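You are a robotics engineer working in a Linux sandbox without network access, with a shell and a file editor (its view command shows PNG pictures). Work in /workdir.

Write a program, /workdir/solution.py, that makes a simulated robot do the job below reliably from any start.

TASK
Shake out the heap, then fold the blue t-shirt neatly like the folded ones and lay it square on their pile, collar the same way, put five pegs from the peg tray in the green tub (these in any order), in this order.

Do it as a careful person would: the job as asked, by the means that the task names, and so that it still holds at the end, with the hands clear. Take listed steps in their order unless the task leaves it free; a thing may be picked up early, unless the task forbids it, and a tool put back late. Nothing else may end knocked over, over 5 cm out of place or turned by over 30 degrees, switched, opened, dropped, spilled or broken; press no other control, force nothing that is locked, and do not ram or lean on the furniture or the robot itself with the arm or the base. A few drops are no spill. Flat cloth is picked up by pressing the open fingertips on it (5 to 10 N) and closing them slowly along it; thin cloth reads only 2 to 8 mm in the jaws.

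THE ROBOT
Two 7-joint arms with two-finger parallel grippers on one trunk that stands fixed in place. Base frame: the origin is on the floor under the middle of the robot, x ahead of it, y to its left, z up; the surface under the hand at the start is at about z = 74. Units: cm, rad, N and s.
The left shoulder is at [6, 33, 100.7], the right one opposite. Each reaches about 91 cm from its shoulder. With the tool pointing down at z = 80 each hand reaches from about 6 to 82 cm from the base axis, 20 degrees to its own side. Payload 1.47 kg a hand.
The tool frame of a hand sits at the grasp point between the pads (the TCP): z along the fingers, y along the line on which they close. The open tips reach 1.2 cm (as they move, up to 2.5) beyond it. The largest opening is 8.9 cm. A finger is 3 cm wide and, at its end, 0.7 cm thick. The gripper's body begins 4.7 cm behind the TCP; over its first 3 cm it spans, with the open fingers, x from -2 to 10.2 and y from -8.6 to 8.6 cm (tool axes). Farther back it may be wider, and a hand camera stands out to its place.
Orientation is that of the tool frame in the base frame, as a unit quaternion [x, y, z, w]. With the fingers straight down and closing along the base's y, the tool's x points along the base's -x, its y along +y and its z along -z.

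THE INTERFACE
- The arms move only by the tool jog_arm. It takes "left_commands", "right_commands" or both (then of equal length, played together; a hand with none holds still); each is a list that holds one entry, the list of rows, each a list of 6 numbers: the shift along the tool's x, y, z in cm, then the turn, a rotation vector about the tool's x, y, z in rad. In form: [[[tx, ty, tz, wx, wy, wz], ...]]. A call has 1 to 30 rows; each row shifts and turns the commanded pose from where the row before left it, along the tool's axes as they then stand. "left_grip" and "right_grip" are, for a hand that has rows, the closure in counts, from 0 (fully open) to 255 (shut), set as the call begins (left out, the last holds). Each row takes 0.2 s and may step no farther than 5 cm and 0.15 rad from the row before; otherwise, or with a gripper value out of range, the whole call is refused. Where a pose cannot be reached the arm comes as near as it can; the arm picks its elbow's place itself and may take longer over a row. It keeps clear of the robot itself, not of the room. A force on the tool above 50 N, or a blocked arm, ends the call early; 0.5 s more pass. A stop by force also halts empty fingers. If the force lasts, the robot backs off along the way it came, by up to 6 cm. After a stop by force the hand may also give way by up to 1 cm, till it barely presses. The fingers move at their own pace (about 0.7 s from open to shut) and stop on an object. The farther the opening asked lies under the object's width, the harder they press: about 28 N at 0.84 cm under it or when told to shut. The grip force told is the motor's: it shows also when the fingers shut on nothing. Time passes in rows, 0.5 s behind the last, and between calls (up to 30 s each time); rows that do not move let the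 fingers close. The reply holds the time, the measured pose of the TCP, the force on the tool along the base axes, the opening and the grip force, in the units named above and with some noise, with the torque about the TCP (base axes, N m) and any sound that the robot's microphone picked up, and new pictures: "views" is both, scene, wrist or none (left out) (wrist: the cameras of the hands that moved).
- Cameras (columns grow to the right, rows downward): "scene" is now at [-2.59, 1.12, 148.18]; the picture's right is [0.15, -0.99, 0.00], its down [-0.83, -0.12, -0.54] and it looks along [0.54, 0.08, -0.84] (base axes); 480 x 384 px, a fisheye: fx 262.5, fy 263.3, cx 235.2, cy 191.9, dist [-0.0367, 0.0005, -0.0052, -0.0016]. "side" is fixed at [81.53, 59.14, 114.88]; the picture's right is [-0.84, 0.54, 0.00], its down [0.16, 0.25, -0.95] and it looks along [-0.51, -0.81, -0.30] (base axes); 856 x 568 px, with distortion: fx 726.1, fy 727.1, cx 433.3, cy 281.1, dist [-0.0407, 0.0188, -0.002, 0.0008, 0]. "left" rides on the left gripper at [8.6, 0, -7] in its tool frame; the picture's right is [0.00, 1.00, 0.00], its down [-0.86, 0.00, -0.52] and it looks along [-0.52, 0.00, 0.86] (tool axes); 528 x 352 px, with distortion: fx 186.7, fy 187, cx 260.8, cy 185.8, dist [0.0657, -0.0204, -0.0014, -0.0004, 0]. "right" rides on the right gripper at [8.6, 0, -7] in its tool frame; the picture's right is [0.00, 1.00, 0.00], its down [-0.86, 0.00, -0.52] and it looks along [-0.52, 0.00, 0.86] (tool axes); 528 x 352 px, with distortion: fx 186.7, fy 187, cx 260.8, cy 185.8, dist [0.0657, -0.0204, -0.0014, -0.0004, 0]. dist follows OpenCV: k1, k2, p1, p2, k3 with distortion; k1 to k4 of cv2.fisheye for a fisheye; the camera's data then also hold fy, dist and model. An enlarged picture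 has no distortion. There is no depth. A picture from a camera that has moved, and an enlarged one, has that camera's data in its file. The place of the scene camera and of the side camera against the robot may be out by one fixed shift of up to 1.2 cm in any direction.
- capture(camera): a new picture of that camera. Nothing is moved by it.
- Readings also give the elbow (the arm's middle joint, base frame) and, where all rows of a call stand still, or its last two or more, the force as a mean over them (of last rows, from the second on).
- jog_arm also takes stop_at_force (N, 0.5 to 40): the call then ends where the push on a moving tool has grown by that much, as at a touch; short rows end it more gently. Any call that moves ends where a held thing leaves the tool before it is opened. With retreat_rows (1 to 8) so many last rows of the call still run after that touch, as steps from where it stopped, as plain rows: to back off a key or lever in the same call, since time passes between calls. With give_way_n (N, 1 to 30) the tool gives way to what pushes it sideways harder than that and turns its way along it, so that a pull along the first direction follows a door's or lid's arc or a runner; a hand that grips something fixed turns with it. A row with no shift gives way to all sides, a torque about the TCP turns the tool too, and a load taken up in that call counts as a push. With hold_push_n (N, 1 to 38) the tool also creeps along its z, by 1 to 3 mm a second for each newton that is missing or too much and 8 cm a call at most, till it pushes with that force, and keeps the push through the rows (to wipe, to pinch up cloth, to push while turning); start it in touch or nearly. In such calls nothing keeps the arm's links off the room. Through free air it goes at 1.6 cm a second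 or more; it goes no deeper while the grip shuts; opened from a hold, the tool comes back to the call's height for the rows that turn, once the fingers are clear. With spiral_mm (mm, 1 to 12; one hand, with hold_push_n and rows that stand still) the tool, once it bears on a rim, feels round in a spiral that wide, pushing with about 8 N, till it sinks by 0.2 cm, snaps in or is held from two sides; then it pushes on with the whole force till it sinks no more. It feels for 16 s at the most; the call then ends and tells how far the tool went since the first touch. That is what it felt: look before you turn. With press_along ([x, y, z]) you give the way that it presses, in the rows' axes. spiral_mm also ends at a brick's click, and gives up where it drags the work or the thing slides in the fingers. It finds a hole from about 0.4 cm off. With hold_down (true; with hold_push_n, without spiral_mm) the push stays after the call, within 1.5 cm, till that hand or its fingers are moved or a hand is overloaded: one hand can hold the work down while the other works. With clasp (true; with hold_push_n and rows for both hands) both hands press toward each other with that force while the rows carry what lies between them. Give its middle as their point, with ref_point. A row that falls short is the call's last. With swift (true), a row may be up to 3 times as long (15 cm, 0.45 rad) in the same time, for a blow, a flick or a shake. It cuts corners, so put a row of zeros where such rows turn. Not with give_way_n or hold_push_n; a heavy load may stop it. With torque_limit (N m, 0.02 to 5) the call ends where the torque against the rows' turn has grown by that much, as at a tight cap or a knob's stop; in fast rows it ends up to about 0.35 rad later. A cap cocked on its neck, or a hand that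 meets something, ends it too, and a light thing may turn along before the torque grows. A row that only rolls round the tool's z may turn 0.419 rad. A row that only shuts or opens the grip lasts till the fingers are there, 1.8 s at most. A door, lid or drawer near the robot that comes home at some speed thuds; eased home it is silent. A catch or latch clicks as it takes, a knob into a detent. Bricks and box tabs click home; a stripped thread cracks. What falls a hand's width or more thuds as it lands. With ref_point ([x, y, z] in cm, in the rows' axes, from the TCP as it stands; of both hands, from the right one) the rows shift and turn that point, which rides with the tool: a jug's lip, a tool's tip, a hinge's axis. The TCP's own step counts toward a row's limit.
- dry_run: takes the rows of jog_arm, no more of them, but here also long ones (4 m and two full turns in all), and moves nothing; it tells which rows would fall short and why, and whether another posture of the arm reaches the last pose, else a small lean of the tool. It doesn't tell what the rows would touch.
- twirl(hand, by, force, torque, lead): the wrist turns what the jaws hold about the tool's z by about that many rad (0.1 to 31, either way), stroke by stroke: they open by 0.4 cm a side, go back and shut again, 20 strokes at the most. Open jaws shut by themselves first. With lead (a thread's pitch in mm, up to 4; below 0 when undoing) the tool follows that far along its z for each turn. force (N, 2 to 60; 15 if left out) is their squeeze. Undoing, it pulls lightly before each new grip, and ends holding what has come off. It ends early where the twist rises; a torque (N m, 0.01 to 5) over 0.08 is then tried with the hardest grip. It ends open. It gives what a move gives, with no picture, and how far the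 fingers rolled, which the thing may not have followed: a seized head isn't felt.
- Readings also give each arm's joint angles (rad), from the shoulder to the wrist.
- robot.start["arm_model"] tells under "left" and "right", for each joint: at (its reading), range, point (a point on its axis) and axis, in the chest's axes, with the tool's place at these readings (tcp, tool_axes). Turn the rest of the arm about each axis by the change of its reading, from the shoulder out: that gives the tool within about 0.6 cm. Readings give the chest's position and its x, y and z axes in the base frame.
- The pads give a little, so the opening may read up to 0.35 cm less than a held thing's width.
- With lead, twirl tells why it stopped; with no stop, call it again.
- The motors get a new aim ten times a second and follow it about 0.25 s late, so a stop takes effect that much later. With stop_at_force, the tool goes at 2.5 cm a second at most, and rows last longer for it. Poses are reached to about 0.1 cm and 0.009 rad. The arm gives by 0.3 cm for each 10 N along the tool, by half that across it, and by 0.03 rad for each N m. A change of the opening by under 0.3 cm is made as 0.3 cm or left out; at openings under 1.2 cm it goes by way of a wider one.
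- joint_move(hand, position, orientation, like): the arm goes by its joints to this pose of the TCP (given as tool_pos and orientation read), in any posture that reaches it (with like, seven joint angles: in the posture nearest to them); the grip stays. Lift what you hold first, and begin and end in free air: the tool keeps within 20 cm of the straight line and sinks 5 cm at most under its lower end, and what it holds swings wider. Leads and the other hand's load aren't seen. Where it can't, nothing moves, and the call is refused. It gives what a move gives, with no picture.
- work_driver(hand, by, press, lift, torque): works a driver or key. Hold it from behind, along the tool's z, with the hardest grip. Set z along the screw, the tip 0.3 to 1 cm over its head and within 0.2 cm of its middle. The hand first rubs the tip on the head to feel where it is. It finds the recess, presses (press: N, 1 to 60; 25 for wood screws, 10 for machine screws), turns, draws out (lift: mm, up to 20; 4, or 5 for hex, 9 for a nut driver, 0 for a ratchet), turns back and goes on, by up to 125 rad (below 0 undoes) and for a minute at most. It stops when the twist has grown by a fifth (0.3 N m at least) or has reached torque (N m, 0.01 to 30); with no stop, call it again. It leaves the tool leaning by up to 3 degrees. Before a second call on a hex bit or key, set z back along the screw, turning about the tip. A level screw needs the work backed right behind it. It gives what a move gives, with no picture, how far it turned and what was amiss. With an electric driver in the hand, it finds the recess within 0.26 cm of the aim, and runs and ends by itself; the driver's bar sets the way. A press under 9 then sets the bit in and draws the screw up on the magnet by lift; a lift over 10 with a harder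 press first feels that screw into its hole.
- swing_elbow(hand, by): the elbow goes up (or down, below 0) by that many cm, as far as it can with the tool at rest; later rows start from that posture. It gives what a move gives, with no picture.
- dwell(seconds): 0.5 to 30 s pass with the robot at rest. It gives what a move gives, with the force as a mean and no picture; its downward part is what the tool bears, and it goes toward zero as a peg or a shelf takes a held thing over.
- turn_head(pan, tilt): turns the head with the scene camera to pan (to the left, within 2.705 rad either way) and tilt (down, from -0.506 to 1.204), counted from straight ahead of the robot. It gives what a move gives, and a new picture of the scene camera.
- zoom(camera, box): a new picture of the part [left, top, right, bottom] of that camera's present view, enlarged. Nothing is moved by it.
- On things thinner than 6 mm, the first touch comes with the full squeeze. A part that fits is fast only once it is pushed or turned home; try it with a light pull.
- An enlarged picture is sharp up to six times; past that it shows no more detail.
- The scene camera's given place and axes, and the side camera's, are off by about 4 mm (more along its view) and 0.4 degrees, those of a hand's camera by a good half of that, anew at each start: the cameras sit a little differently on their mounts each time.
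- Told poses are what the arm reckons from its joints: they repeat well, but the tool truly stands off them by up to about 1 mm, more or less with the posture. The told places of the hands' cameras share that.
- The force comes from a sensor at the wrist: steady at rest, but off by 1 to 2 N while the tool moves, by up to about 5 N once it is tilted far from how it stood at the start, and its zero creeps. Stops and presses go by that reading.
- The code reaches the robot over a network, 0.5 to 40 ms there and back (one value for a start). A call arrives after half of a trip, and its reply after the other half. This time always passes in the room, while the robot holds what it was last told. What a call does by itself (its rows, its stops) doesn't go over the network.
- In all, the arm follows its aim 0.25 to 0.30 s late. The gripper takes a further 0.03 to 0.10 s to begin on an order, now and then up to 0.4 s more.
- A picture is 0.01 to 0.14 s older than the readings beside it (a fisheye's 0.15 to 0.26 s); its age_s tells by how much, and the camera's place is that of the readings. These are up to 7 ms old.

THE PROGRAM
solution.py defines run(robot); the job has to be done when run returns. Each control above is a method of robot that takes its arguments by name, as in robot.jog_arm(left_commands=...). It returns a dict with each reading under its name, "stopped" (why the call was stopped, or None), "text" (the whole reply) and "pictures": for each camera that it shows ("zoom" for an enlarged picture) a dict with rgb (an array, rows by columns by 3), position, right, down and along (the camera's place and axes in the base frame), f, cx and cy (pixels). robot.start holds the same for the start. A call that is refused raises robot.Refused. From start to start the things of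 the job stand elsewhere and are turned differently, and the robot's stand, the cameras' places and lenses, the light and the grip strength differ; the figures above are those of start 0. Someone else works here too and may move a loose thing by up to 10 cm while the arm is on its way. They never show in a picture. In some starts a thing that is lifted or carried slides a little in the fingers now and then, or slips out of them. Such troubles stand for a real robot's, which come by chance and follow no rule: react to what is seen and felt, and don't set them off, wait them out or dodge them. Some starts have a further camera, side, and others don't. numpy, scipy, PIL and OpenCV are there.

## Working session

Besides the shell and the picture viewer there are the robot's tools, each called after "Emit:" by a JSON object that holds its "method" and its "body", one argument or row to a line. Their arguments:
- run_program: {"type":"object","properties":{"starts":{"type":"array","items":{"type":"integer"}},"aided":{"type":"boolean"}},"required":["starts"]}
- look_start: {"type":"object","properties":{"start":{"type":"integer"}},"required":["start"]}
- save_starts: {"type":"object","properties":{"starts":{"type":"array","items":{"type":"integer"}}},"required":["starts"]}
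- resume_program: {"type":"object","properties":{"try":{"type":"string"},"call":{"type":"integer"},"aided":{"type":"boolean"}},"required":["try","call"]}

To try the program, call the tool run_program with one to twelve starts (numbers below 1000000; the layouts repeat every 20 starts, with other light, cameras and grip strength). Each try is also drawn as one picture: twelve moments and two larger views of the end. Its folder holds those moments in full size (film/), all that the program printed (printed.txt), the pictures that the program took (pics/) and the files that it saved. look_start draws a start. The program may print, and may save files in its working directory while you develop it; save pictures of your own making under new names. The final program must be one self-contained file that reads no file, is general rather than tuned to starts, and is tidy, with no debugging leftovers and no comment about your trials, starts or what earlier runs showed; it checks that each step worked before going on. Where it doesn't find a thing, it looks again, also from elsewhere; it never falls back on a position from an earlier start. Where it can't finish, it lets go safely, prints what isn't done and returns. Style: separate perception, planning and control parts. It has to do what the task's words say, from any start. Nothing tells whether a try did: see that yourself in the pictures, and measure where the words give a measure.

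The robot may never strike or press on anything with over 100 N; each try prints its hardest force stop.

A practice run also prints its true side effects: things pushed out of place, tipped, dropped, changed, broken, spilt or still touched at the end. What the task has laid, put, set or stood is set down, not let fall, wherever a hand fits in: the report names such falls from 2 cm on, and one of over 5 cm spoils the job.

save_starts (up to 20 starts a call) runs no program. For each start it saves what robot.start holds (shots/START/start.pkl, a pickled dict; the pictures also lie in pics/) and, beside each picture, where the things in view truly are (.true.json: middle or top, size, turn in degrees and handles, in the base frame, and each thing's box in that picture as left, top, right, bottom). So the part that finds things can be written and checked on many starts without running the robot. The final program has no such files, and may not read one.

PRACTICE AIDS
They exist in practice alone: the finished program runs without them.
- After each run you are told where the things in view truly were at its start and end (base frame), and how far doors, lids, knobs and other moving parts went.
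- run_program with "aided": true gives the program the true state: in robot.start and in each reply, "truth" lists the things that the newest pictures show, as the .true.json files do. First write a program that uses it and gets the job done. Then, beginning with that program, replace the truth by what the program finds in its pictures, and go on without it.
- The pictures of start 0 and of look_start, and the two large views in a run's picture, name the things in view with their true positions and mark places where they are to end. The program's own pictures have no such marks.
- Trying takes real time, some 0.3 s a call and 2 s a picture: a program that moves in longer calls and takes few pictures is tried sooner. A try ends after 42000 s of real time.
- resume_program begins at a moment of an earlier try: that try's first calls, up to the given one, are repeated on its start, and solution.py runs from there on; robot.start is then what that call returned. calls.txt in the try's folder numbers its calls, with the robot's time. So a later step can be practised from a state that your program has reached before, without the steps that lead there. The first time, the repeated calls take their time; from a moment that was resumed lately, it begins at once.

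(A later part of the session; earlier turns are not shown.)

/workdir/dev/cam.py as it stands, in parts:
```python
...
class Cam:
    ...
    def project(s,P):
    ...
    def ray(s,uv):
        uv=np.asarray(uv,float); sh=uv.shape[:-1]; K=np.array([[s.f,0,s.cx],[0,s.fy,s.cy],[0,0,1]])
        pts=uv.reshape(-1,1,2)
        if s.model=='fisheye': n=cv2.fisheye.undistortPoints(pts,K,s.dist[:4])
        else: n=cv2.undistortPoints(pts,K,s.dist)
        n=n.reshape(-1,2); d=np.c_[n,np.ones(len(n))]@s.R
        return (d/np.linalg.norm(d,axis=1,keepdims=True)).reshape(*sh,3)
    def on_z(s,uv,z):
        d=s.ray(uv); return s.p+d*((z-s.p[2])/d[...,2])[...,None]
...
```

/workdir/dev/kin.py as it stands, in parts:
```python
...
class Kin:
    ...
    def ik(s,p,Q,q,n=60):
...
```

```bash
cd /workdir; cat > dev/lib1.py <<'EOF'
import numpy as np, cv2, time, json
from scipy.spatial.transform import Rotation as Rot
np.set_printoptions(precision=1, suppress=True, linewidth=160)
TABLE=74.0
SIDE={'left':1,'right':-1}
OTHER={'left':'right','right':'left'}
def Rz(a): return Rot.from_euler('z',a).as_matrix()
def Ry(a): return Rot.from_euler('y',a).as_matrix()
def Rx(a): return Rot.from_euler('x',a).as_matrix()
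RD=np.array([[1.,0,0],[0,-1,0],[0,0,-1]])
def tool(yaw=0.0, lean=0.0):
    "camera toward azimuth yaw; fingers lean out toward that azimuth"
    return Rz(yaw)@Ry(-lean)@RD
def V(*a): return np.array(a,float)
T0=time.time()
class Arms:
    def __init__(s, robot):
        s.r = robot; s.last = robot.start; s.n=0
    def call(s,name,**kw):
        r=getattr(s.r,name)(**kw); s.n+=1
        if 'left_tool_pos' in r: s.last=r
        if r.get('stopped') and 'stop_at_force' not in kw: print('   STOPPED',name,r['stopped'])
        s.reply=r
        return r
    def log(s,tag):
        r=s.last
        print(f"[{s.n} {r['clock']}s {time.time()-T0:.0f}] {tag} L",V(*r['left_tool_pos']),r['left_opening'],V(*r['left_force']),'R',V(*r['right_tool_pos']),r['right_opening'],V(*r['right_force']))
        t=s.truth()
        if t: print('      hem',t['own_corners'][:2],'slv',t['own_corners'][2:],'neck',t['neck'],'open',t['lies_open'],'top',t['top_z'])
    def truth(s):
        for t in getattr(s,'reply',s.last).get('truth',[]):
            if t['name']=='blue t-shirt': return t
    def pose(s, h):
        return np.array(s.last[h+'_tool_pos'], float), Rot.from_quat(s.last[h+'_orientation']).as_matrix()
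    def rows(s, h, path):
        p, R = s.pose(h); out = []
        for q, Q in path:
            out.append(list(map(float, np.r_[R.T @ (q-p), Rot.from_matrix(R.T @ Q).as_rotvec()])))
            p, R = q, Q
        return out
    def plan(s, way, step=4.5, turn=0.135):
        hands={h for w in way for h in w if h in SIDE}
        cur={h:s.pose(h) for h in hands}; paths={h:[] for h in hands}
        for w in way:
            tg={}
            n=w.get('rows',1)
            for h in hands:
                p,R=cur[h]; q,Q=w.get(h,cur[h]); q=p if q is None else np.array(q,float); Q=R if Q is None else Q
                v=Rot.from_matrix(R.T@Q).as_rotvec(); tg[h]=(q,Q,v)
                n=max(n,int(np.ceil(np.linalg.norm(q-p)/w.get('step',step))),int(np.ceil(np.linalg.norm(v)/turn)))
            for h in hands:
                p,R=cur[h]; q,Q,v=tg[h]
                paths[h]+=[(p+(q-p)*(i+1)/n,R@Rot.from_rotvec(v*(i+1)/n).as_matrix()) for i in range(n)]
                cur[h]=(q,Q)
        return paths
    def go(s, *way, step=4.5, turn=0.135, grip=None, views=None, **kw):
        paths=s.plan(way,step,turn); n=len(next(iter(paths.values())))
        for i in range(0,n,30):
            a={h+'_commands':[s.rows(h,paths[h][i:i+30])] for h in paths}
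            for h,g in (grip or {}).items(): a[h+'_grip']=int(g)
            if views and i+30>=n: a['views']=views
            r=s.call('jog_arm',**a,**kw)
            if r['stopped']: break
        for h in paths:
            e=np.linalg.norm(s.pose(h)[0]-paths[h][-1][0])
            if e>1 and 'stop_at_force' not in kw and 'hold_push_n' not in kw: print('   SHORT',h,e,paths[h][-1][0],s.pose(h)[0],s.last[h+'_joint angles'])
        return s.last
    def grip(s,rows=1,**g):
        return s.call('jog_arm',**{h+'_commands':[[[0]*6]*rows] for h in g},**{h+'_grip':int(v) for h,v in g.items()})
    def jmove(s,h,p,R,like=None):
        kw={} if like is None else {'like':[float(x) for x in like]}
        return s.call('joint_move',hand=h,position=[float(x) for x in p],orientation=[float(x) for x in Rot.from_matrix(R).as_quat()],**kw)
    def head(s,pan,tilt): return Cam(s.call('turn_head',pan=pan,tilt=tilt)['pictures']['scene'])
    def cap(s,c='scene'): return Cam(s.call('capture',camera=c)['pictures'][c])
    def zoom_on(s,cam,P,name='scene'):
        uv=cam.project(np.array(P,float)); lo,hi=uv.min(0),uv.max(0); h,w=cam.rgb.shape[:2]
        box=[int(max(0,lo[0])),int(max(0,lo[1])),int(min(w,hi[0])),int(min(h,hi[1]))]
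        return Cam(s.call('zoom',camera=name,box=box)['pictures']['zoom'])
    def pinch(s,push=7,z=TABLE,opening=0,**tg):
        "tg: hand=(xy,R)"
        above={h:(V(*xy,z+9),R) for h,(xy,R) in tg.items()}
        low={h:(V(*xy,z+2.6),R) for h,(xy,R) in tg.items()}
        s.go(above,low,grip={h:opening for h in tg}); s.log('low')
        s.call('jog_arm',**{h+'_commands':[[[0]*6]*4] for h in tg},hold_push_n=push); s.log('pressed')
        s.call('jog_arm',**{h+'_commands':[[[0]*6]*6] for h in tg},**{h+'_grip':255 for h in tg},hold_push_n=push,views='wrist'); s.log('shut')
def blue(rgb):
    f=cv2.GaussianBlur(rgb.astype(np.float32),(0,0),0.8)
    lum=f.mean(2); ch=(f[...,2]-f[...,0])/(f[...,2]+f[...,0]+12)
    ref=np.median(ch[lum>80]) if (lum>80).sum()>50 else 0
    return (ch-min(ref,0.08)>0.17)
def biggest(m,seed=None):
    n,lab,st,cen=cv2.connectedComponentsWithStats(m.astype(np.uint8))
    if n<2: return m&False
    return lab==1+np.argmax(st[1:,4])
EOF
cat > dev/mk.sh <<'EOF'
#!/bin/bash
# usage: mk.sh files... -> solution.py
cd /workdir; cat "$@" > solution.py; python3 -m py_compile solution.py && echo built; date
EOF
chmod +x dev/mk.sh
cat > dev/e2.py <<'EOF'
def table_pts(cam,y0,y1,z=74.8):
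    m=blue(cam.rgb); v,u=np.nonzero(m); P=cam.on_z(np.c_[u,v].astype(float),z)
    ok=(P[:,1]>y0)&(P[:,1]<y1)&(P[:,0]<110)&(P[:,0]>10); m2=np.zeros_like(m); m2[v[ok],u[ok]]=True
    m2=biggest(m2); v,u=np.nonzero(m2); return cam.on_z(np.c_[u,v].astype(float),z)
def hang_low(A,h):
    cam=A.cap(); p,_=A.pose(h); m=blue(cam.rgb); v,u=np.nonzero(m); d=cam.ray(np.c_[u,v].astype(float))
    P=cam.p+d*((p[0]-cam.p[0])/d[:,0])[:,None]
    ok=(np.abs(P[:,1]-p[1])<20)&(P[:,2]<p[2]); m2=np.zeros_like(m); m2[v[ok],u[ok]]=True; m2=biggest(m2)
    P=P[m2[v,u]]; return P[np.argmin(P[:,2])]
def up_tool(h,z,p):
    az=np.arctan2(p[1]-33*SIDE[h],p[0]-6); return tool(az,np.clip((z-105)/45,0,1)*1.6+np.clip((z-155)/20,0,1)*0.4)
def shake(A,h,amp=7,n=2):
    p,R=A.pose(h); way=[]
    for i in range(n): way+=[{h:(p-V(0,0,amp),R)},{h:(p,R)}]
    A.go(*way,step=14,swift=True)
def run(robot):
    A=Arms(robot)
    for h in SIDE:
        K=Kin(robot.start,h); p=V(42,42 if h=='left' else -28,108); q,e=K.ik(p,tool(0),[0,-0.2,0,1.8,0,1.5,0])
        if h=='left':
            p0,R0=A.pose(h); A.go({h:(V(45,30,108),R0)})
        A.jmove(h,p,tool(0),q); print(h,q,e,A.last[h+'_joint angles'],A.last[h+'_elbow']); A.log('park')
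    cam=A.head(0.15,0.8); yc=A.truth()['centre'][1]
    z=A.zoom_on(cam,[[30,yc+30,74],[30,yc-30,74],[85,yc,74]])
    P=table_pts(z,yc-22,yc+22); c=P.mean(0); P=P[P[:,0]<c[0]+2]; d=np.linalg.norm(P-c,axis=1); tip=P[np.argmax(d)]; u=(tip-c)/d.max()
    g=tip-2.5*u; yaw=np.arctan2(u[1],u[0]); yaw=(yaw+np.pi/2)%np.pi-np.pi/2; print('tip',tip,u,yaw)
    A.go({'left':(V(g[0],g[1],100),tool(yaw))})
    A.pinch(left=(g[:2],tool(yaw)))
    h='left'
    for k in range(2):
        s=SIDE[h]; o=OTHER[h]; xy=V(46,yc-s*8)
        p,R=A.pose(h)
        A.go({h:(p+V(0,0,12),R)},{h:(V(*xy,125),up_tool(h,125,xy))},{h:(V(*xy,150),up_tool(h,150,xy))},{h:(V(*xy,172),up_tool(h,172,xy))}) if k==0 else None
        A.log('lifted'); print(A.last[h+'_joint angles'],A.last[h+'_elbow'])
        A.cap(); shake(A,h,9,3); A.log('shaken')
        low=hang_low(A,h); p,R=A.pose(h); L=p[2]-low[2]; print('low',low,L); A.log('hang')
        try: A.cap('side')
        except robot.Refused: pass
        z0=TABLE+L+1; e=xy+V(0,s*22)
        A.go({h:(V(*xy,min(z0,172)),up_tool(h,min(z0,172),xy))},{h:(V(*e,z0-24),up_tool(h,z0-24,e)),'step':3})
        z=A.zoom_on(cam,[[28,yc+30,74],[28,yc-30,74],[75,yc,74]]); A.log('laid')
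        P=table_pts(z,yc-26,yc+26); P=P[P[:,0]<62]; tip=P[np.argmin(s*P[:,1])]; near=P[np.linalg.norm(P-tip,axis=1)<4.5]; g=near.mean(0); print('tip',tip,g)
        Rg=tool(s*np.pi/2*0.0)
        A.go({o:(V(g[0],g[1]-s*4,95),Rg)})
        A.pinch(**{o:(g[:2]-V(0,s*1.5),Rg)})
        po,_=A.pose(o); e1=V(46,yc+s*22); e2=V(46,yc-s*18)
        A.go({o:(po+V(0,0,10),Rg)},{h:(V(*e1,135),up_tool(h,135,e1)),o:(V(*e2,135),up_tool(o,135,e2))},views='both'); A.log('both')
        if k==0:
            A.grip(**{h:0}); A.log('released'); xy=V(46,yc+s*8); pk=V(42,42,108)
            A.go({h:(V(42,45,125),tool(0,0.5)),o:(V(*e2,150),up_tool(o,150,e2))},{h:(pk,tool(0)),o:(V(*xy,172),up_tool(o,172,xy))})
        h=o
    e1=V(46,yc+30); e2=V(46,yc-30)
    A.go({'left':(V(*e1,140),up_tool('left',140,e1)),'right':(V(*e2,140),up_tool('right',140,e2))},views='both'); A.log('apart')
EOF
sed -n '/^class Cam/,/^def load/p' dev/cam.py | head -n -1 > dev/camc.py; dev/mk.sh dev/lib1.py dev/camc.py dev/kin.py dev/e2.py
```

```text
built
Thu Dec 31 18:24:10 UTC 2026
```

Emit:
{"method": "run_program", "body": {
  "starts": [0,13,17,5],
  "aided": true
}}

```text
start 0: the program ran to its end; ended at 77 s after 35 calls; force stops 0; side effects: ts shirt is still touched; picture: runs/005_start0/film.png
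truly, at the start (base frame, cm): blue t-shirt middle [56.3, 10.1, 78.4], its own corners (two of the hem, then the upper outer ends) [[65.8, 11.0, 74.5], [55.3, 8.3, 74.2], [64.3, 22.8, 75.1], [63.3, 4.2, 74.1]], the middle of its top edge [45.4, 13.3, 74.5], 12% lying open; peg middle [40.6, -37.0, 75.3], turned -94.0 degrees; tub top [56.5, -30.6, 74.4], turned -90.0 degrees; peg middle [40.5, -25.0, 75.3], turned -84.0 degrees; peg middle [42.2, -33.0, 75.3], turned -86.0 degrees; peg middle [41.3, -29.0, 75.3], turned -93.0 degrees; peg middle [41.4, -41.0, 75.3], turned -87.0 degrees; peg tray middle [41.4, -33.0, 74.6], turned -89.0 degrees; green tub middle [56.5, -30.6, 77.0], turned -90.0 degrees
truly, at the end (base frame, cm): blue t-shirt middle [48.9, 10.7, 134.3], its own corners (two of the hem, then the upper outer ends) [[53.1, -1.4, 134.5], [45.8, 37.8, 139.7], [48.6, 38.7, 140.3], [51.4, 3.7, 130.8]], the middle of its top edge [47.5, 21.1, 133.0], 16% lying open; peg middle [40.6, -37.0, 75.3], turned -94.0 degrees; tub top [56.5, -30.6, 74.4], turned -90.0 degrees; peg middle [40.5, -25.0, 75.3], turned -84.0 degrees; peg middle [42.2, -33.0, 75.3], turned -86.0 degrees; peg middle [41.3, -29.0, 75.3], turned -94.0 degrees; peg middle [41.4, -41.0, 75.3], turned -87.0 degrees; white brush gear middle [78.5, -14.4, 167.7], turned -90.0 degrees; white brush gear middle [78.5, -5.1, 167.7], turned -90.0 degrees; short brush middle [80.0, 37.1, 169.0], turned -90.0 degrees
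26.1]] slv [[42.2, 10.5, 104.4], [50.2, 13.7, 143.3]] neck [52.1, 17.2, 125.6] open 0.07 top 170.4
[0.817, 0.466, 0.094, 0.4, -0.155, 0.414, 0.096] [17.87, -19.7, 124.5]
[25 58.5s 865] shaken L [ 42.   43.8 110.2] 8.87 [-0.1 -0.1  0. ] R [ 45.9  12.2 167.1] 0.52 [-1.6 -0.2 -1.2]
      hem [[49.7, 8.1, 157.5], [57.7, 20.3, 126.3]] slv [[43.5, 12.3, 104.1], [50.4, 14.2, 143.3]] neck [52.5, 18.1, 125.7] open 0.06 top 170.4
low [ 45.9  15.7 102.1] 65.04925666684974
[26 58.5s 866] hang L [ 42.   43.8 110.2] 8.87 [-0.1 -0.1  0. ] R [ 45.9  12.2 167.1] 0.52 [-1.6 -0.2 -1.2]
      hem [[49.9, 8.4, 157.4], [57.6, 20.2, 126.2]] slv [[43.5, 12.2, 104.1], [50.4, 14.2, 143.2]] neck [52.4, 18.1, 125.7] open 0.06 top 170.4
[29 63.0s 927] laid L [ 42.   43.8 110.2] 8.87 [ 0.  -0.1 -0.1] R [ 46.1  -3.8 116.1] 0.52 [ 0.1  0.4 -0.3]
      hem [[50.8, -8.4, 101.1], [41.8, 11.0, 76.8]] slv [[43.4, 11.4, 74.1], [45.7, -3.6, 89.7]] neck [44.6, -2.7, 75.3] open 0.1 top 115.7
tip [41.6 12.5 74.8] [42.4 10.2 74.8]
[31 67.8s 993] low L [42.3 11.6 76.7] 8.87 [0.3 0.1 0.3] R [ 46.1  -3.8 116. ] 0.52 [-0.3 -0.1 -0.9]
      hem [[50.9, -8.7, 101.3], [42.0, 9.9, 76.9]] slv [[43.3, 11.4, 74.1], [45.8, -3.8, 89.6]] neck [44.6, -2.7, 75.3] open 0.11 top 115.7
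[32 69.1s 1014] pressed L [42.4 11.5 75.9] 8.93 [-0.9  0.2  3.2] R [ 46.1  -3.7 116. ] 0.52 [-0.2  0.1 -1.2]
      hem [[51.2, -8.4, 101.2], [42.3, 9.3, 76.8]] slv [[43.3, 11.4, 74.1], [45.7, -3.7, 89.6]] neck [44.6, -2.6, 75.3] open 0.11 top 115.7
[33 72.1s 1068] shut L [42.5 11.5 77.1] 0.61 [0.  0.1 7.5] R [ 46.1  -3.8 116. ] 0.52 [-0.6  0.4 -2. ]
      hem [[52.7, -6.1, 100.7], [42.0, 11.3, 77.3]] slv [[43.5, 11.7, 74.7], [45.9, -3.0, 89.7]] neck [44.6, 0.7, 75.4] open 0.11 top 115.7
[34 75.8s 1140] both L [ 45.9  28.1 134.6] 0.55 [-0.2 -0.6 -0.9] R [ 46.  -11.9 135. ] 0.52 [-0.6  0.5 -0.5]
      hem [[54.6, -5.8, 122.4], [45.5, 27.9, 134.3]] slv [[48.5, 28.0, 134.3], [50.9, 4.5, 116.9]] neck [48.4, 18.8, 120.6] open 0.16 top 137.1
   SHORT right 1.9706597879897991 [ 46.  -19.9 140. ] [ 45.7 -18.  139.8] [0.532, -0.726, -0.099, 2.089, -0.244, 0.539, 0.175]
   SHORT left 1.9757024067404476 [ 46.   40.1 140. ] [ 46.1  38.1 140.1] [-0.035, -0.78, -0.051, 2.108, -0.127, 0.572, 0.082]
[35 77.0s 1159] apart L [ 46.1  38.1 140.1] 0.81 [ -1.5 -28.2  -1.6] R [ 45.7 -18.  139.8] 0.55 [ 0.2 28.   0.5]
      hem [[53.0, -1.3, 134.9], [45.9, 37.8, 139.7]] slv [[48.6, 38.7, 140.3], [51.4, 3.7, 130.7]] neck [47.5, 21.2, 132.8] open 0.16 top 142.7

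start 13: the program ran to its end; ended at 81 s after 35 calls; force stops 0; side effects: ts shirt is still touched; picture: runs/005_start13/film.png
truly, at the start (base frame, cm): blue t-shirt middle [54.7, 9.7, 78.4], its own corners (two of the hem, then the upper outer ends) [[45.2, 8.8, 74.5], [55.7, 11.5, 74.2], [46.7, -3.0, 75.1], [47.7, 15.7, 74.1]], the middle of its top edge [65.6, 6.5, 74.5], 12% lying open; peg middle [40.9, -22.3, 75.3], turned 77.0 degrees; tub top [57.7, -32.7, 74.4], turned -94.0 degrees; peg middle [38.1, -29.9, 75.3], turned 78.0 degrees; peg middle [37.7, -38.0, 75.3], turned 80.0 degrees; peg middle [37.9, -34.0, 75.3], turned 71.0 degrees; peg middle [40.7, -26.4, 75.3], turned 70.0 degrees; peg tray middle [38.9, -30.1, 74.6], turned 75.0 degrees; green tub middle [57.7, -32.7, 77.0], turned -94.0 degrees
truly, at the end (base frame, cm): blue t-shirt middle [49.1, 9.8, 126.9], its own corners (two of the hem, then the upper outer ends) [[52.1, 10.3, 111.6], [50.7, 44.8, 135.2], [46.2, 28.2, 100.7], [50.9, -22.0, 134.6]], the middle of its top edge [49.4, -4.8, 108.4], 11% lying open; peg middle [40.9, -22.3, 75.3], turned 77.0 degrees; tub top [57.7, -32.7, 74.4], turned -94.0 degrees; peg middle [38.1, -29.9, 75.3], turned 78.0 degrees; peg middle [37.7, -38.0, 75.3], turned 80.0 degrees; peg middle [37.9, -34.0, 75.3], turned 71.0 degrees; peg middle [40.7, -26.4, 75.3], turned 70.0 degrees; white brush gear middle [78.5, -19.4, 167.7], turned -90.0 degrees; white brush gear middle [78.5, -10.1, 167.7], turned -90.0 degrees
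36 [ 42.  42. 108.] [ 42.   42.5 110.1] [-0.127, -0.405, -0.11, 2.065, -0.031, 1.419, -0.227]
[23 53.4s 669] lifted L [ 42.   42.5 110.1] 8.83 [ 0.4  0.1 -0.4] R [ 45.9  12.1 167.2] 0.45 [-2.3 -1.3 -0.3]
      hem [[56.3, 11.2, 129.7], [56.2, 12.6, 105.8]] slv [[46.8, 7.2, 108.2], [50.7, 11.5, 164.2]] neck [50.4, 17.1, 134.7] open 0.08 top 170.6
[0.74, 0.468, 0.311, 0.401, -0.353, 0.422, 0.141] [18.0, -19.9, 124.62]
[25 59.9s 781] shaken L [ 42.   42.6 110.1] 8.83 [ 0.1  0.3 -0.2] R [ 45.9  12.  167.1] 0.45 [-2.1 -1.5  0.1]
      hem [[57.3, 13.6, 129.8], [56.7, 16.3, 105.9]] slv [[47.8, 10.5, 107.8], [50.8, 11.7, 164.2]] neck [49.9, 18.7, 134.8] open 0.08 top 170.5
low [ 45.9  12.8 105.5] 61.5990335608093
[26 59.9s 782] hang L [ 42.   42.6 110.1] 8.83 [ 0.1  0.3 -0.2] R [ 45.9  12.  167.1] 0.45 [-2.1 -1.5  0.1]
      hem [[57.3, 13.8, 129.8], [56.7, 16.2, 105.9]] slv [[47.9, 10.5, 107.7], [50.8, 11.8, 164.1]] neck [50.2, 18.8, 134.8] open 0.08 top 170.5
[29 64.3s 850] laid L [ 42.   42.6 110.1] 8.83 [ 0.4  0.3 -0.4] R [ 45.8  -4.3 112.6] 0.45 [-0.5  0.  -0.5]
      hem [[51.3, -4.0, 74.3], [55.7, 20.5, 74.1]] slv [[45.3, 13.1, 74.7], [47.2, -6.9, 105.3]] neck [51.4, 3.1, 77.3] open 0.18 top 113.6
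tip [53.7 29.9 74.8] [53.4 27.4 74.8]
[31 67.5s 899] low L [53.4 29.  76.7] 8.83 [ 0.1  0.4 -0.2] R [ 45.8  -4.3 112.7] 0.45 [-0.1  0.1 -0.5]
      hem [[51.3, -4.0, 74.3], [55.7, 20.5, 74.1]] slv [[45.3, 13.1, 74.7], [47.1, -6.8, 105.3]] neck [51.4, 3.2, 77.4] open 0.18 top 113.6
[32 68.8s 922] pressed L [53.5 28.9 75.8] 8.93 [-0.3 -0.6  4.4] R [ 45.8  -4.3 112.7] 0.45 [-0.4  0.  -0.6]
      hem [[51.3, -4.0, 74.3], [55.7, 20.5, 74.1]] slv [[45.3, 13.1, 74.7], [47.1, -6.8, 105.3]] neck [51.5, 3.3, 77.4] open 0.18 top 113.6
[33 75.4s 1047] shut L [53.7 29.  76.9] 0.61 [-0.1  0.9  8.3] R [ 45.8  -4.3 112.7] 0.45 [-0.2  0.1 -0.5]
      hem [[52.8, -2.3, 74.7], [55.8, 24.3, 74.1]] slv [[46.0, 15.9, 74.7], [47.2, -6.8, 105.3]] neck [52.9, 5.1, 77.3] open 0.18 top 113.6
[34 79.3s 1111] both L [ 46.6  27.4 134.6] 0.61 [ 0.2 -0.3 -1. ] R [ 46.1 -12.2 135. ] 0.45 [-0.9 -0.6  0.1]
      hem [[53.3, 6.9, 98.0], [52.5, 31.6, 129.5]] slv [[48.0, 28.1, 91.2], [50.5, -13.5, 129.0]] neck [49.9, -5.7, 99.8] open 0.16 top 137.0
[35 80.5s 1131] apart L [ 46.   39.6 140. ] 0.61 [-0.1 -2.9 -1.2] R [ 46.  -20.2 140. ] 0.45 [-1.1  2.3  0.3]
      hem [[51.7, 10.1, 111.4], [50.8, 44.7, 135.2]] slv [[46.0, 28.3, 100.8], [50.9, -21.9, 134.6]] neck [49.2, -4.9, 108.3] open 0.12 top 143.0

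start 17: the program ran to its end; ended at 71 s after 35 calls; force stops 0; side effects: ts shirt is still touched; picture: runs/005_start17/film.png
truly, at the start (base frame, cm): blue t-shirt middle [51.3, 15.1, 78.4], its own corners (two of the hem, then the upper outer ends) [[60.8, 16.0, 74.5], [50.3, 13.3, 74.2], [59.3, 27.8, 75.1], [58.3, 9.2, 74.1]], the middle of its top edge [40.4, 18.3, 74.5], 12% lying open; peg middle [34.7, -27.2, 75.3], turned -81.0 degrees; tub top [54.0, -22.9, 74.4], turned -84.0 degrees; peg middle [32.3, -19.4, 75.3], turned -79.0 degrees; peg middle [34.7, -35.2, 75.3], turned -82.0 degrees; peg middle [33.5, -31.3, 75.3], turned -89.0 degrees; peg middle [33.5, -23.3, 75.3], turned -88.0 degrees; green tub middle [54.0, -22.9, 77.0], turned -84.0 degrees; peg tray middle [33.9, -27.3, 74.6], turned -84.0 degrees
truly, at the end (base frame, cm): blue t-shirt middle [48.7, 23.5, 131.6], its own corners (two of the hem, then the upper outer ends) [[51.1, -1.4, 113.3], [51.3, -11.0, 136.0], [55.4, 37.5, 133.9], [49.4, 45.2, 141.4]], the middle of its top edge [43.3, 46.4, 117.8], 16% lying open; peg middle [34.7, -27.2, 75.3], turned -81.0 degrees; tub top [54.0, -22.9, 74.4], turned -84.0 degrees; peg middle [32.3, -19.4, 75.3], turned -79.0 degrees; peg middle [34.7, -35.2, 75.3], turned -82.0 degrees; peg middle [33.5, -31.3, 75.3], turned -89.0 degrees; peg middle [33.5, -23.3, 75.3], turned -88.0 degrees; white brush gear middle [73.5, -9.4, 167.7], turned -90.0 degrees; white brush gear middle [73.5, -0.1, 167.7], turned -90.0 degrees; short brush middle [75.0, 42.1, 169.0], turned -90.0 degrees; short brush middle [75.0, 32.9, 169.0], turned -90.0 degrees; white brush gear middle [73.5, 9.2, 167.7], turned -90.0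 degrees
lv [[56.9, 19.6, 115.7], [53.8, 22.0, 100.7]] neck [41.9, 18.9, 104.1] open 0.08 top 169.1
[0.749, 0.501, 0.382, 0.412, -0.44, 0.415, 0.178] [18.09, -19.11, 124.1]
[25 54.5s 813] shaken L [ 42.   42.7 112.3] 8.89 [-0.1  0.3  0. ] R [ 46.   14.9 165. ] 0.52 [-0.5  0.  -0.9]
      hem [[52.6, 11.3, 139.5], [50.0, 11.1, 164.7]] slv [[57.7, 21.1, 115.6], [54.1, 23.7, 100.6]] neck [41.9, 19.9, 103.9] open 0.09 top 169.0
low [46.  18.8 91.8] 73.26265147494857
[26 54.5s 815] hang L [ 42.   42.7 112.3] 8.89 [-0.1  0.3  0. ] R [ 46.   14.9 165. ] 0.52 [-0.5  0.  -0.9]
      hem [[52.6, 11.4, 139.5], [50.1, 11.2, 164.7]] slv [[57.6, 21.1, 115.6], [54.0, 23.7, 100.7]] neck [41.9, 19.9, 103.9] open 0.09 top 169.0
[29 58.4s 861] laid L [ 42.1  42.7 112.2] 8.89 [ 0.   0.3 -0.3] R [ 45.9   1.  124.4] 0.52 [-0.7  0.2 -0.3]
      hem [[49.1, -3.1, 95.5], [50.4, -2.8, 121.5]] slv [[55.3, 7.6, 74.1], [53.6, 22.1, 74.3]] neck [41.5, 16.0, 74.1] open 0.13 top 126.2
tip [51.4 21.4 74.8] [51.6 19.3 74.8]
[31 62.0s 905] low L [51.6 20.9 76.7] 8.89 [-0.2  0.2  3.3] R [ 45.9   1.  124.3] 0.52 [-0.2  0.6 -2.2]
      hem [[48.9, -1.7, 95.0], [51.3, -2.6, 121.4]] slv [[56.3, 7.3, 74.1], [53.8, 21.9, 74.3]] neck [41.5, 16.0, 74.1] open 0.12 top 126.0
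[32 63.4s 928] pressed L [51.7 20.7 76.3] 8.89 [-0.3  0.   4.4] R [ 45.9   1.  124.3] 0.52 [-0.3  0.4 -2.5]
      hem [[48.9, -1.6, 95.0], [51.1, -2.8, 121.6]] slv [[56.4, 7.3, 74.2], [53.8, 21.8, 74.3]] neck [41.5, 16.0, 74.1] open 0.12 top 126.0
[33 66.7s 1003] shut L [51.9 20.7 77.4] 0.75 [ 0.2 -0.8  6.3] R [ 45.9   1.1 124.3] 0.52 [-0.1  1.1 -4. ]
      hem [[49.3, -0.5, 94.5], [51.5, -2.4, 121.3]] slv [[57.8, 11.4, 74.1], [54.1, 21.1, 74.4]] neck [41.6, 17.2, 74.1] open 0.13 top 125.8
[34 70.3s 1082] both L [ 46.1  32.8 134.8] 0.75 [ 0.3 -0.1 -0.8] R [ 46.   -7.  135.1] 0.52 [ 0.1 -0.1 -1.1]
      hem [[48.0, -4.3, 106.1], [49.5, -10.2, 131.5]] slv [[55.6, 30.8, 125.4], [49.8, 33.2, 135.3]] neck [50.7, 40.1, 115.1] open 0.17 top 137.6
   SHORT right 1.297805840640269 [ 46.  -14.9 140. ] [ 45.7 -13.7 139.8] [0.009, -0.703, 0.269, 2.039, 0.522, 0.578, -0.365]
   SHORT left 1.2087596948939023 [ 46.   45.1 140. ] [ 46.1  43.9 140.3] [-0.15, -0.745, -0.066, 2.087, -0.157, 0.557, 0.117]
[35 71.4s 1108] apart L [ 46.1  43.9 140.3] 0.81 [ -0.2 -16.2   0.2] R [ 45.7 -13.7 139.8] 0.6 [-0.6 16.7 -0.9]
      hem [[51.1, -1.4, 113.3], [51.3, -11.0, 135.9]] slv [[55.4, 37.4, 133.9], [49.4, 45.2, 141.4]] neck [43.2, 46.4, 117.8] open 0.16 top 143.9

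start 5: the program ran to its end; ended at 79 s after 35 calls; force stops 0; side effects: ts shirt is still touched; picture: runs/005_start5/film.png
truly, at the start (base frame, cm): blue t-shirt middle [49.7, 14.7, 78.4], its own corners (two of the hem, then the upper outer ends) [[40.2, 13.8, 74.5], [50.7, 16.5, 74.2], [41.7, 2.0, 75.1], [42.7, 20.6, 74.1]], the middle of its top edge [60.6, 11.5, 74.5], 12% lying open; peg middle [33.9, -28.7, 75.3], turned 91.0 degrees; tub top [51.7, -33.4, 74.4], turned -92.0 degrees; peg middle [34.5, -44.7, 75.3], turned 94.0 degrees; peg middle [33.7, -40.7, 75.3], turned 85.0 degrees; peg middle [33.0, -36.7, 75.3], turned 92.0 degrees; peg middle [34.6, -32.7, 75.3], turned 84.0 degrees; peg tray middle [33.8, -36.7, 74.6], turned 89.0 degrees; green tub middle [51.7, -33.4, 77.0], turned -92.0 degrees
truly, at the end (base frame, cm): blue t-shirt middle [48.6, 15.3, 125.4], its own corners (two of the hem, then the upper outer ends) [[52.4, 15.3, 109.7], [50.4, 48.1, 132.6], [44.1, 34.0, 99.5], [47.9, -16.7, 135.8]], the middle of its top edge [49.1, -0.3, 107.0], 13% lying open; peg middle [33.9, -28.7, 75.3], turned 91.0 degrees; tub top [51.7, -33.4, 74.4], turned -92.0 degrees; peg middle [34.5, -44.7, 75.3], turned 94.0 degrees; peg middle [33.7, -40.7, 75.3], turned 85.0 degrees; peg middle [33.0, -36.7, 75.3], turned 92.0 degrees; peg middle [34.6, -32.7, 75.3], turned 84.0 degrees; white brush gear middle [73.5, -14.4, 167.7], turned -90.0 degrees; white brush gear middle [73.5, -5.1, 167.7], turned -90.0 degrees; short brush middle [75.0, 37.1, 169.0], turned -90.0 degrees; white brush gear middle [73.5, 4.2, 167.7], turned -90.0 degrees; short brush middle [75.0, 27.9, 169.0], turned -90.0 degrees
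 right 10.444098812248 [ 46.   22.7 172. ] [ 45.9  14.9 165.1] [0.763, 0.518, 0.374, 0.375, -0.435, 0.44, 0.162]
[23 55.2s 675] lifted L [ 42.1  42.8 112.3] 8.87 [ 0.  -0.1  0.4] R [ 45.9  14.9 165.1] 0.47 [ 0.   0.1 -1.7]
      hem [[55.2, 23.8, 126.0], [49.6, 17.5, 100.9]] slv [[41.3, 19.4, 103.9], [48.6, 14.9, 162.2]] neck [48.0, 19.1, 131.6] open 0.09 top 168.4
[0.763, 0.518, 0.374, 0.375, -0.435, 0.44, 0.162] [18.19, -18.6, 123.71]
[25 61.6s 779] shaken L [ 42.1  42.8 112.3] 8.87 [0.1 0.1 0.2] R [ 45.9  14.9 165.1] 0.47 [-0.1  0.1 -1.4]
      hem [[54.5, 23.6, 125.8], [50.0, 16.5, 100.9]] slv [[41.3, 18.3, 103.8], [48.5, 14.9, 162.2]] neck [48.1, 18.7, 131.5] open 0.09 top 168.3
low [ 45.9  20.4 100.4] 64.66507567389
[26 61.6s 781] hang L [ 42.1  42.8 112.3] 8.87 [0.1 0.1 0.2] R [ 45.9  14.9 165.1] 0.47 [-0.1  0.1 -1.4]
      hem [[54.5, 23.6, 125.8], [50.0, 16.5, 101.0]] slv [[41.2, 18.3, 103.8], [48.5, 14.9, 162.2]] neck [48.0, 18.7, 131.5] open 0.09 top 168.3
[29 66.6s 852] laid L [ 42.1  42.8 112.3] 8.87 [-0.2  0.2  0.2] R [ 45.9   0.8 115.7] 0.47 [-0.4 -0.2 -0.6]
      hem [[56.0, 5.4, 74.2], [48.7, 23.5, 74.2]] slv [[40.1, 26.7, 74.1], [46.0, -2.3, 112.1]] neck [45.2, 0.5, 78.2] open 0.17 top 116.6
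tip [52.5 32.  74.8] [51.5 29.7 74.8]
[31 69.8s 898] low L [51.5 31.3 76.5] 8.87 [-0.3  0.1  0.8] R [ 45.9   0.9 115.7] 0.47 [ 0.  -0.3 -0.8]
      hem [[56.0, 5.4, 74.2], [48.7, 23.5, 74.1]] slv [[40.1, 26.7, 74.1], [45.9, -2.3, 112.1]] neck [45.1, 0.5, 78.1] open 0.17 top 116.6
[32 71.2s 921] pressed L [51.5 31.3 75.8] 8.87 [0.1 0.  2.4] R [ 45.9   0.9 115.7] 0.47 [-0.3 -0.3 -0.9]
      hem [[56.0, 5.4, 74.2], [48.7, 23.5, 74.1]] slv [[40.1, 26.7, 74.1], [45.9, -2.3, 112.1]] neck [45.2, 0.5, 78.1] open 0.17 top 116.6
[33 73.6s 963] shut L [51.7 31.3 77. ] 0.56 [1.1 0.5 6.8] R [ 45.9   0.9 115.7] 0.47 [-0.1 -0.2 -1. ]
      hem [[57.9, 8.2, 74.2], [48.8, 27.7, 74.1]] slv [[39.8, 30.0, 74.1], [45.9, -2.3, 112.0]] neck [45.7, 4.3, 78.4] open 0.17 top 116.6
[34 77.0s 1019] both L [ 46.2  32.4 134.6] 0.53 [ 0.1  0.5 -0.6] R [ 45.9  -7.3 134.9] 0.47 [-0.3  0.3 -0.8]
      hem [[56.0, 13.1, 96.3], [50.2, 35.8, 127.6]] slv [[44.8, 34.4, 92.0], [47.4, -8.7, 130.5]] neck [51.4, 1.0, 99.3] open 0.16 top 136.9
[35 78.5s 1046] apart L [ 46.   44.7 140. ] 0.53 [-0.1 -1.7  0. ] R [ 46.  -15.3 140. ] 0.47 [-0.1  2.  -1. ]
      hem [[52.3, 15.4, 109.8], [50.4, 48.0, 132.7]] slv [[44.1, 33.9, 99.5], [47.9, -16.7, 135.8]] neck [49.2, -0.3, 107.0] open 0.13 top 143.5
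```

```bash
cd /workdir; for s in 0 13 17 5; do ls -l --time-style=full-iso runs/005_start$s/film.png runs/005_start$s/solution.py| awk '{print $7,$9}'; done; head -40 runs/005_start13/printed.txt | cut -c1-170; cat > dev/mont.py <<'EOF'
import sys,cv2,numpy as np,glob
# mont.py cols cellw files...
cols=int(sys.argv[1]); w=int(sys.argv[2]); fs=sys.argv[3:]
ims=[]
for f in fs:
    im=cv2.imread(f)
    if im is None: continue
    im=cv2.resize(im,(w,int(im.shape[0]*w/im.shape[1])),interpolation=cv2.INTER_AREA)
    p=f.split('/'); cv2.putText(im,(p[-3].replace('_start','s')+' ' if len(p)>2 else '')+p[-1][:-4],(3,12),0,0.4,(0,255,255),1); ims.append(im)
rows=[]
for i in range(0,len(ims),cols):
    g=ims[i:i+cols]; h=max(x.shape[0] for x in g); R=np.zeros((h,w*cols,3),np.uint8)
    for j,x in enumerate(g): R[:x.shape[0],j*w:j*w+w]=x
    rows.append(R)
cv2.imwrite('/workdir/tmp/a.png',np.vstack(rows))
EOF
ls runs/005_start13/pics/*.png | xargs -n1 basename | xargs
```

```text
00:00:00.000000000 runs/005_start0/film.png
18:24:26.991425419 runs/005_start0/solution.py
00:00:00.000000000 runs/005_start13/film.png
18:24:27.603252496 runs/005_start13/solution.py
00:00:00.000000000 runs/005_start17/film.png
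18:24:28.121588897 runs/005_start17/solution.py
00:00:00.000000000 runs/005_start5/film.png
18:24:28.276048538 runs/005_start5/solution.py
left [-0.1 -0.4 -0.1  2.1 -0.   1.4 -0.2] 0.00020203898148598507 [-0.11, -0.368, -0.112, 2.082, -0.037, 1.424, -0.208] [0.3, 33.01, 129.88]
[2 5.9s 4] park L [ 42.  42. 108.] 8.88 [ 0.2  0.2 -0.1] R [ 39.5 -50.4 111.1] 8.88 [0.  0.1 0. ]
      hem [[45.2, 8.8, 74.5], [55.7, 11.5, 74.2]] slv [[46.7, -3.0, 75.1], [47.7, 15.7, 74.1]] neck [65.6, 6.5, 74.5] open 0.12 top 88.4
right [ 0.  -0.4  0.1  2.1  0.   1.4  0.1] 0.018135112183168593 [0.038, -0.393, 0.082, 2.101, 0.026, 1.429, 0.11] [-0.43, -32.81, 129.79]
[3 9.3s 7] park L [ 42.  42. 108.] 8.88 [ 0.3  0.4 -0.1] R [ 42. -28. 108.] 8.88 [ 0.  -0.1 -0.1]
      hem [[45.2, 8.8, 74.5], [55.7, 11.5, 74.2]] slv [[46.7, -3.0, 75.1], [47.7, 15.7, 74.1]] neck [65.6, 6.5, 74.5] open 0.12 top 88.4
tip [46.8 -4.6 74.8] [-0.5 -0.8 -0. ] 0.9961254394097683
[7 15.3s 19] low L [48.2 -2.6 76.6] 8.88 [ 0.1  0.2 -0.2] R [ 42. -28. 108.] 8.88 [0.1 0.  0.2]
      hem [[45.2, 8.8, 74.5], [55.7, 11.5, 74.2]] slv [[46.7, -3.0, 75.1], [47.7, 15.7, 74.1]] neck [65.6, 6.5, 74.5] open 0.12 top 88.2
[8 16.7s 36] pressed L [48.2 -2.6 75.5] 8.88 [0.3 0.1 0.3] R [ 42. -28. 108.] 8.88 [-0.1  0.   0. ]
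      hem [[45.2, 8.8, 74.5], [55.7, 11.5, 74.2]] slv [[46.7, -3.3, 75.2], [47.7, 15.7, 74.1]] neck [65.6, 6.5, 74.5] open 0.12 top 87.9
[9 23.3s 135] shut L [48.2 -2.6 76.5] 0.61 [0.1 0.  5.7] R [ 42. -28. 108.] 8.88 [0.  0.1 0. ]
      hem [[45.2, 8.8, 74.5], [55.7, 11.5, 74.2]] slv [[47.6, -3.3, 75.7], [47.7, 15.7, 74.1]] neck [65.6, 6.5, 74.5] open 0.11 top 88.1
[10 29.6s 253] lifted L [ 46.    1.9 171.7] 0.48 [-0.2  0.1 -1.5] R [ 42. -28. 108.] 8.88 [-0.1  0.   0.1]
      hem [[54.8, 3.9, 104.7], [45.5, -1.9, 125.5]] slv [[46.9, 1.4, 171.3], [45.4, -0.2, 113.5]] neck [41.9, 7.8, 148.1] open 0.07 top 175.8
[0.403, 0.056, 0.278, 0.906, -0.047, 0.244, 0.03] [11.59, 29.11, 129.7]
[12 32.5s 303] shaken L [ 45.9   2.  171.7] 0.48 [-0.2  0.2 -1. ] R [ 42. -28. 108.] 8.88 [-0.1  0.2  0.1]
      hem [[55.4, 0.8, 103.8], [44.4, -0.5, 125.4]] slv [[46.8, 1.4, 171.4], [45.3, 0.9, 113.1]] neck [43.8, 8.3, 147.4] open 0.07 top 175.8
low [ 45.9  -2.9 109.3] 62.37644652779224
[13 32.5s 305] hang L [ 45.9   2.  171.7] 0.48 [-0.2  0.2 -1. ] R [ 42. -28. 108.] 8.88 [-0.1  0.2  0.1]
      hem [[55.6, 1.0, 103.7], [44.5, -0.4, 125.3]] slv [[46.8, 1.4, 171.4], [45.6, 0.9, 112.9]] neck [43.8, 8.6, 147.4] open 0.07 top 175.8
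[16 37.0s 368] laid L [ 45.9  23.5 113.2] 0.48 [ 0.   0.  -0.2] R [ 42. -28. 108.] 8.88 [-0.1 -0.1 -0.1]
      hem [[56.0, 3.6, 74.2], [48.9, 3.2, 75.0]] slv [[45.5, 23.7, 112.2], [44.7, -0.4, 74.1]] neck [46.5, 25.0, 82.7] open 0.16 top 115.1
tip [44.7 -9.2 74.8] [44.7 -6.9 74.8]
[18 40.3s 417] low L [ 45.9  23.5 113.2] 0.48 [ 0.1  0.  -0.8] R [44.6 -8.5 76.5] 8.88 [-0.3  0.   0.5]
      hem [[56.0, 3.6, 74.2], [48.9, 3.2, 75.0]] slv [[45.5, 23.7, 112.2], [44.7, -0.4, 74.1]] neck [46.7, 25.0, 82.6] open 0.16 top 115.1
[19 41.7s 438] pressed L [ 45.9  23.5 113.2] 0.48 [ 0.2  0.1 -0.9] R [44.8 -8.4 75.8] 8.93 [-0.7  0.1  4. ]
      hem [[56.0, 3.6, 74.2], [48.9, 3.2, 74.9]] slv [[45.5, 23.7, 112.2], [44.7, -0.4, 74.1]] neck [46.7, 25.0, 82.6] open 0.16 top 115.1
[20 45.1s 501] shut L [ 46.   23.4 113.2] 0.48 [ 0.3  0.2 -0.9] R [45.  -8.5 77. ] 0.51 [ 0.9 -0.5  7. ]
      hem [[55.9, 1.8, 74.4], [48.3, 0.2, 74.9]] slv [[45.5, 23.7, 112.2], [44.4, -4.3, 74.1]] neck [46.5, 22.1, 82.5] open 0.16 top 115.1
[21 48.4s 566] both L [ 46.   31.7 135. ] 0.48 [ 0.2  0.2 -1.4] R [ 46.1  -7.9 134.6] 0.48 [-0.6 -0.7 -0.3]
      hem [[47.3, -5.1, 94.0], [50.0, 29.6, 85.3]] slv [[46.4, 31.9, 134.0], [50.0, -9.0, 128.5]] neck [50.8, 18.0, 111.8] open 0.14 top 137.7
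[22 49.8s 595] released L [ 46.   31.7 135.1] 8.83 [ 0.2  0.2 -0.6] R [ 46.1  -7.9 134.6] 0.48 [-1.1 -0.9 -0.7]
      hem [[56.7, -12.8, 94.5], [49.5, -20.2, 74.2]] slv [[45.5, -12.3, 74.3], [49.3, -10.1, 129.0]] neck [51.5, -6.9, 99.6] open 0.08 top 136.6
   SHORT right 7.447274669300168 [ 46.   17.7 172. ] [ 45.9  12.1 167.2] [0.74, 0.468, 0.311, 0.401, -0.353, 0.422, 0.141]
   SHORT left 2.180710893263936 [ 42.  42. 108.] [ 42.   42.5 110.1] [-0.127, -0.405, -0.11, 2.065, -0.031, 1.419, -0.227]
[23 53.4s 669] lifted L [ 42.   42.5 110.1] 8.83 [ 0.4  0.1 -0.4] R [ 45.9  12.1 167.2] 0.45 [-2.3 -1.3 -0.3]
      hem [[56.3, 11.2, 129.7], [56.2, 12.6, 105.8]] slv [[46.8, 7.2, 108.2], [50.7, 11.5, 164.2]] neck [50.4, 17.1, 134.7] open 0.08 top 170.6
[0.74, 0.468, 0.311, 0.401, -0.353, 0.422, 0.141] [18.0, -19.9, 124.62]
[25 59.9s 781] shaken L [ 42.   42.6 110.1] 8.83 [ 0.1  0.3 -0.2] R [ 45.9  12.  167.1] 0.45 [-2.1 -1.5  0.1]
000_left.png 000_right.png 000_scene.png 000_side.png 005_scene.png 006_zoom.png 011_left.png 015_scene.png 017_scene.png 018_side.png 020_zoom.png 025_right.png 027_left.png 027_right.png 027_scene.png 030_scene.png 033_scene.png 034_side.png 036_zoom.png 041_left.png 043_left.png 043_right.png 043_scene.png 044_left.png 044_right.png 044_scene.png
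```

```bash
cd /workdir; python3 dev/mont.py 5 380 $(for s in 0 13 17 5; do for n in 017_scene 020_zoom 033_scene 036_zoom 044_scene; do echo runs/005_start$s/pics/$n.png; done; done)
```

```text
[ WARN:0@0.010] global loadsave.cpp:275 findDecoder imread_('runs/005_start0/pics/017_scene.png'): can't open/read file: check file path/integrity
[ WARN:0@0.068] global loadsave.cpp:275 findDecoder imread_('runs/005_start17/pics/017_scene.png'): can't open/read file: check file path/integrity
[ WARN:0@0.068] global loadsave.cpp:275 findDecoder imread_('runs/005_start17/pics/020_zoom.png'): can't open/read file: check file path/integrity
[ WARN:0@0.068] global loadsave.cpp:275 findDecoder imread_('runs/005_start17/pics/033_scene.png'): can't open/read file: check file path/integrity
[ WARN:0@0.068] global loadsave.cpp:275 findDecoder imread_('runs/005_start17/pics/036_zoom.png'): can't open/read file: check file path/integrity
[ WARN:0@0.068] global loadsave.cpp:275 findDecoder imread_('runs/005_start17/pics/044_scene.png'): can't open/read file: check file path/integrity
```

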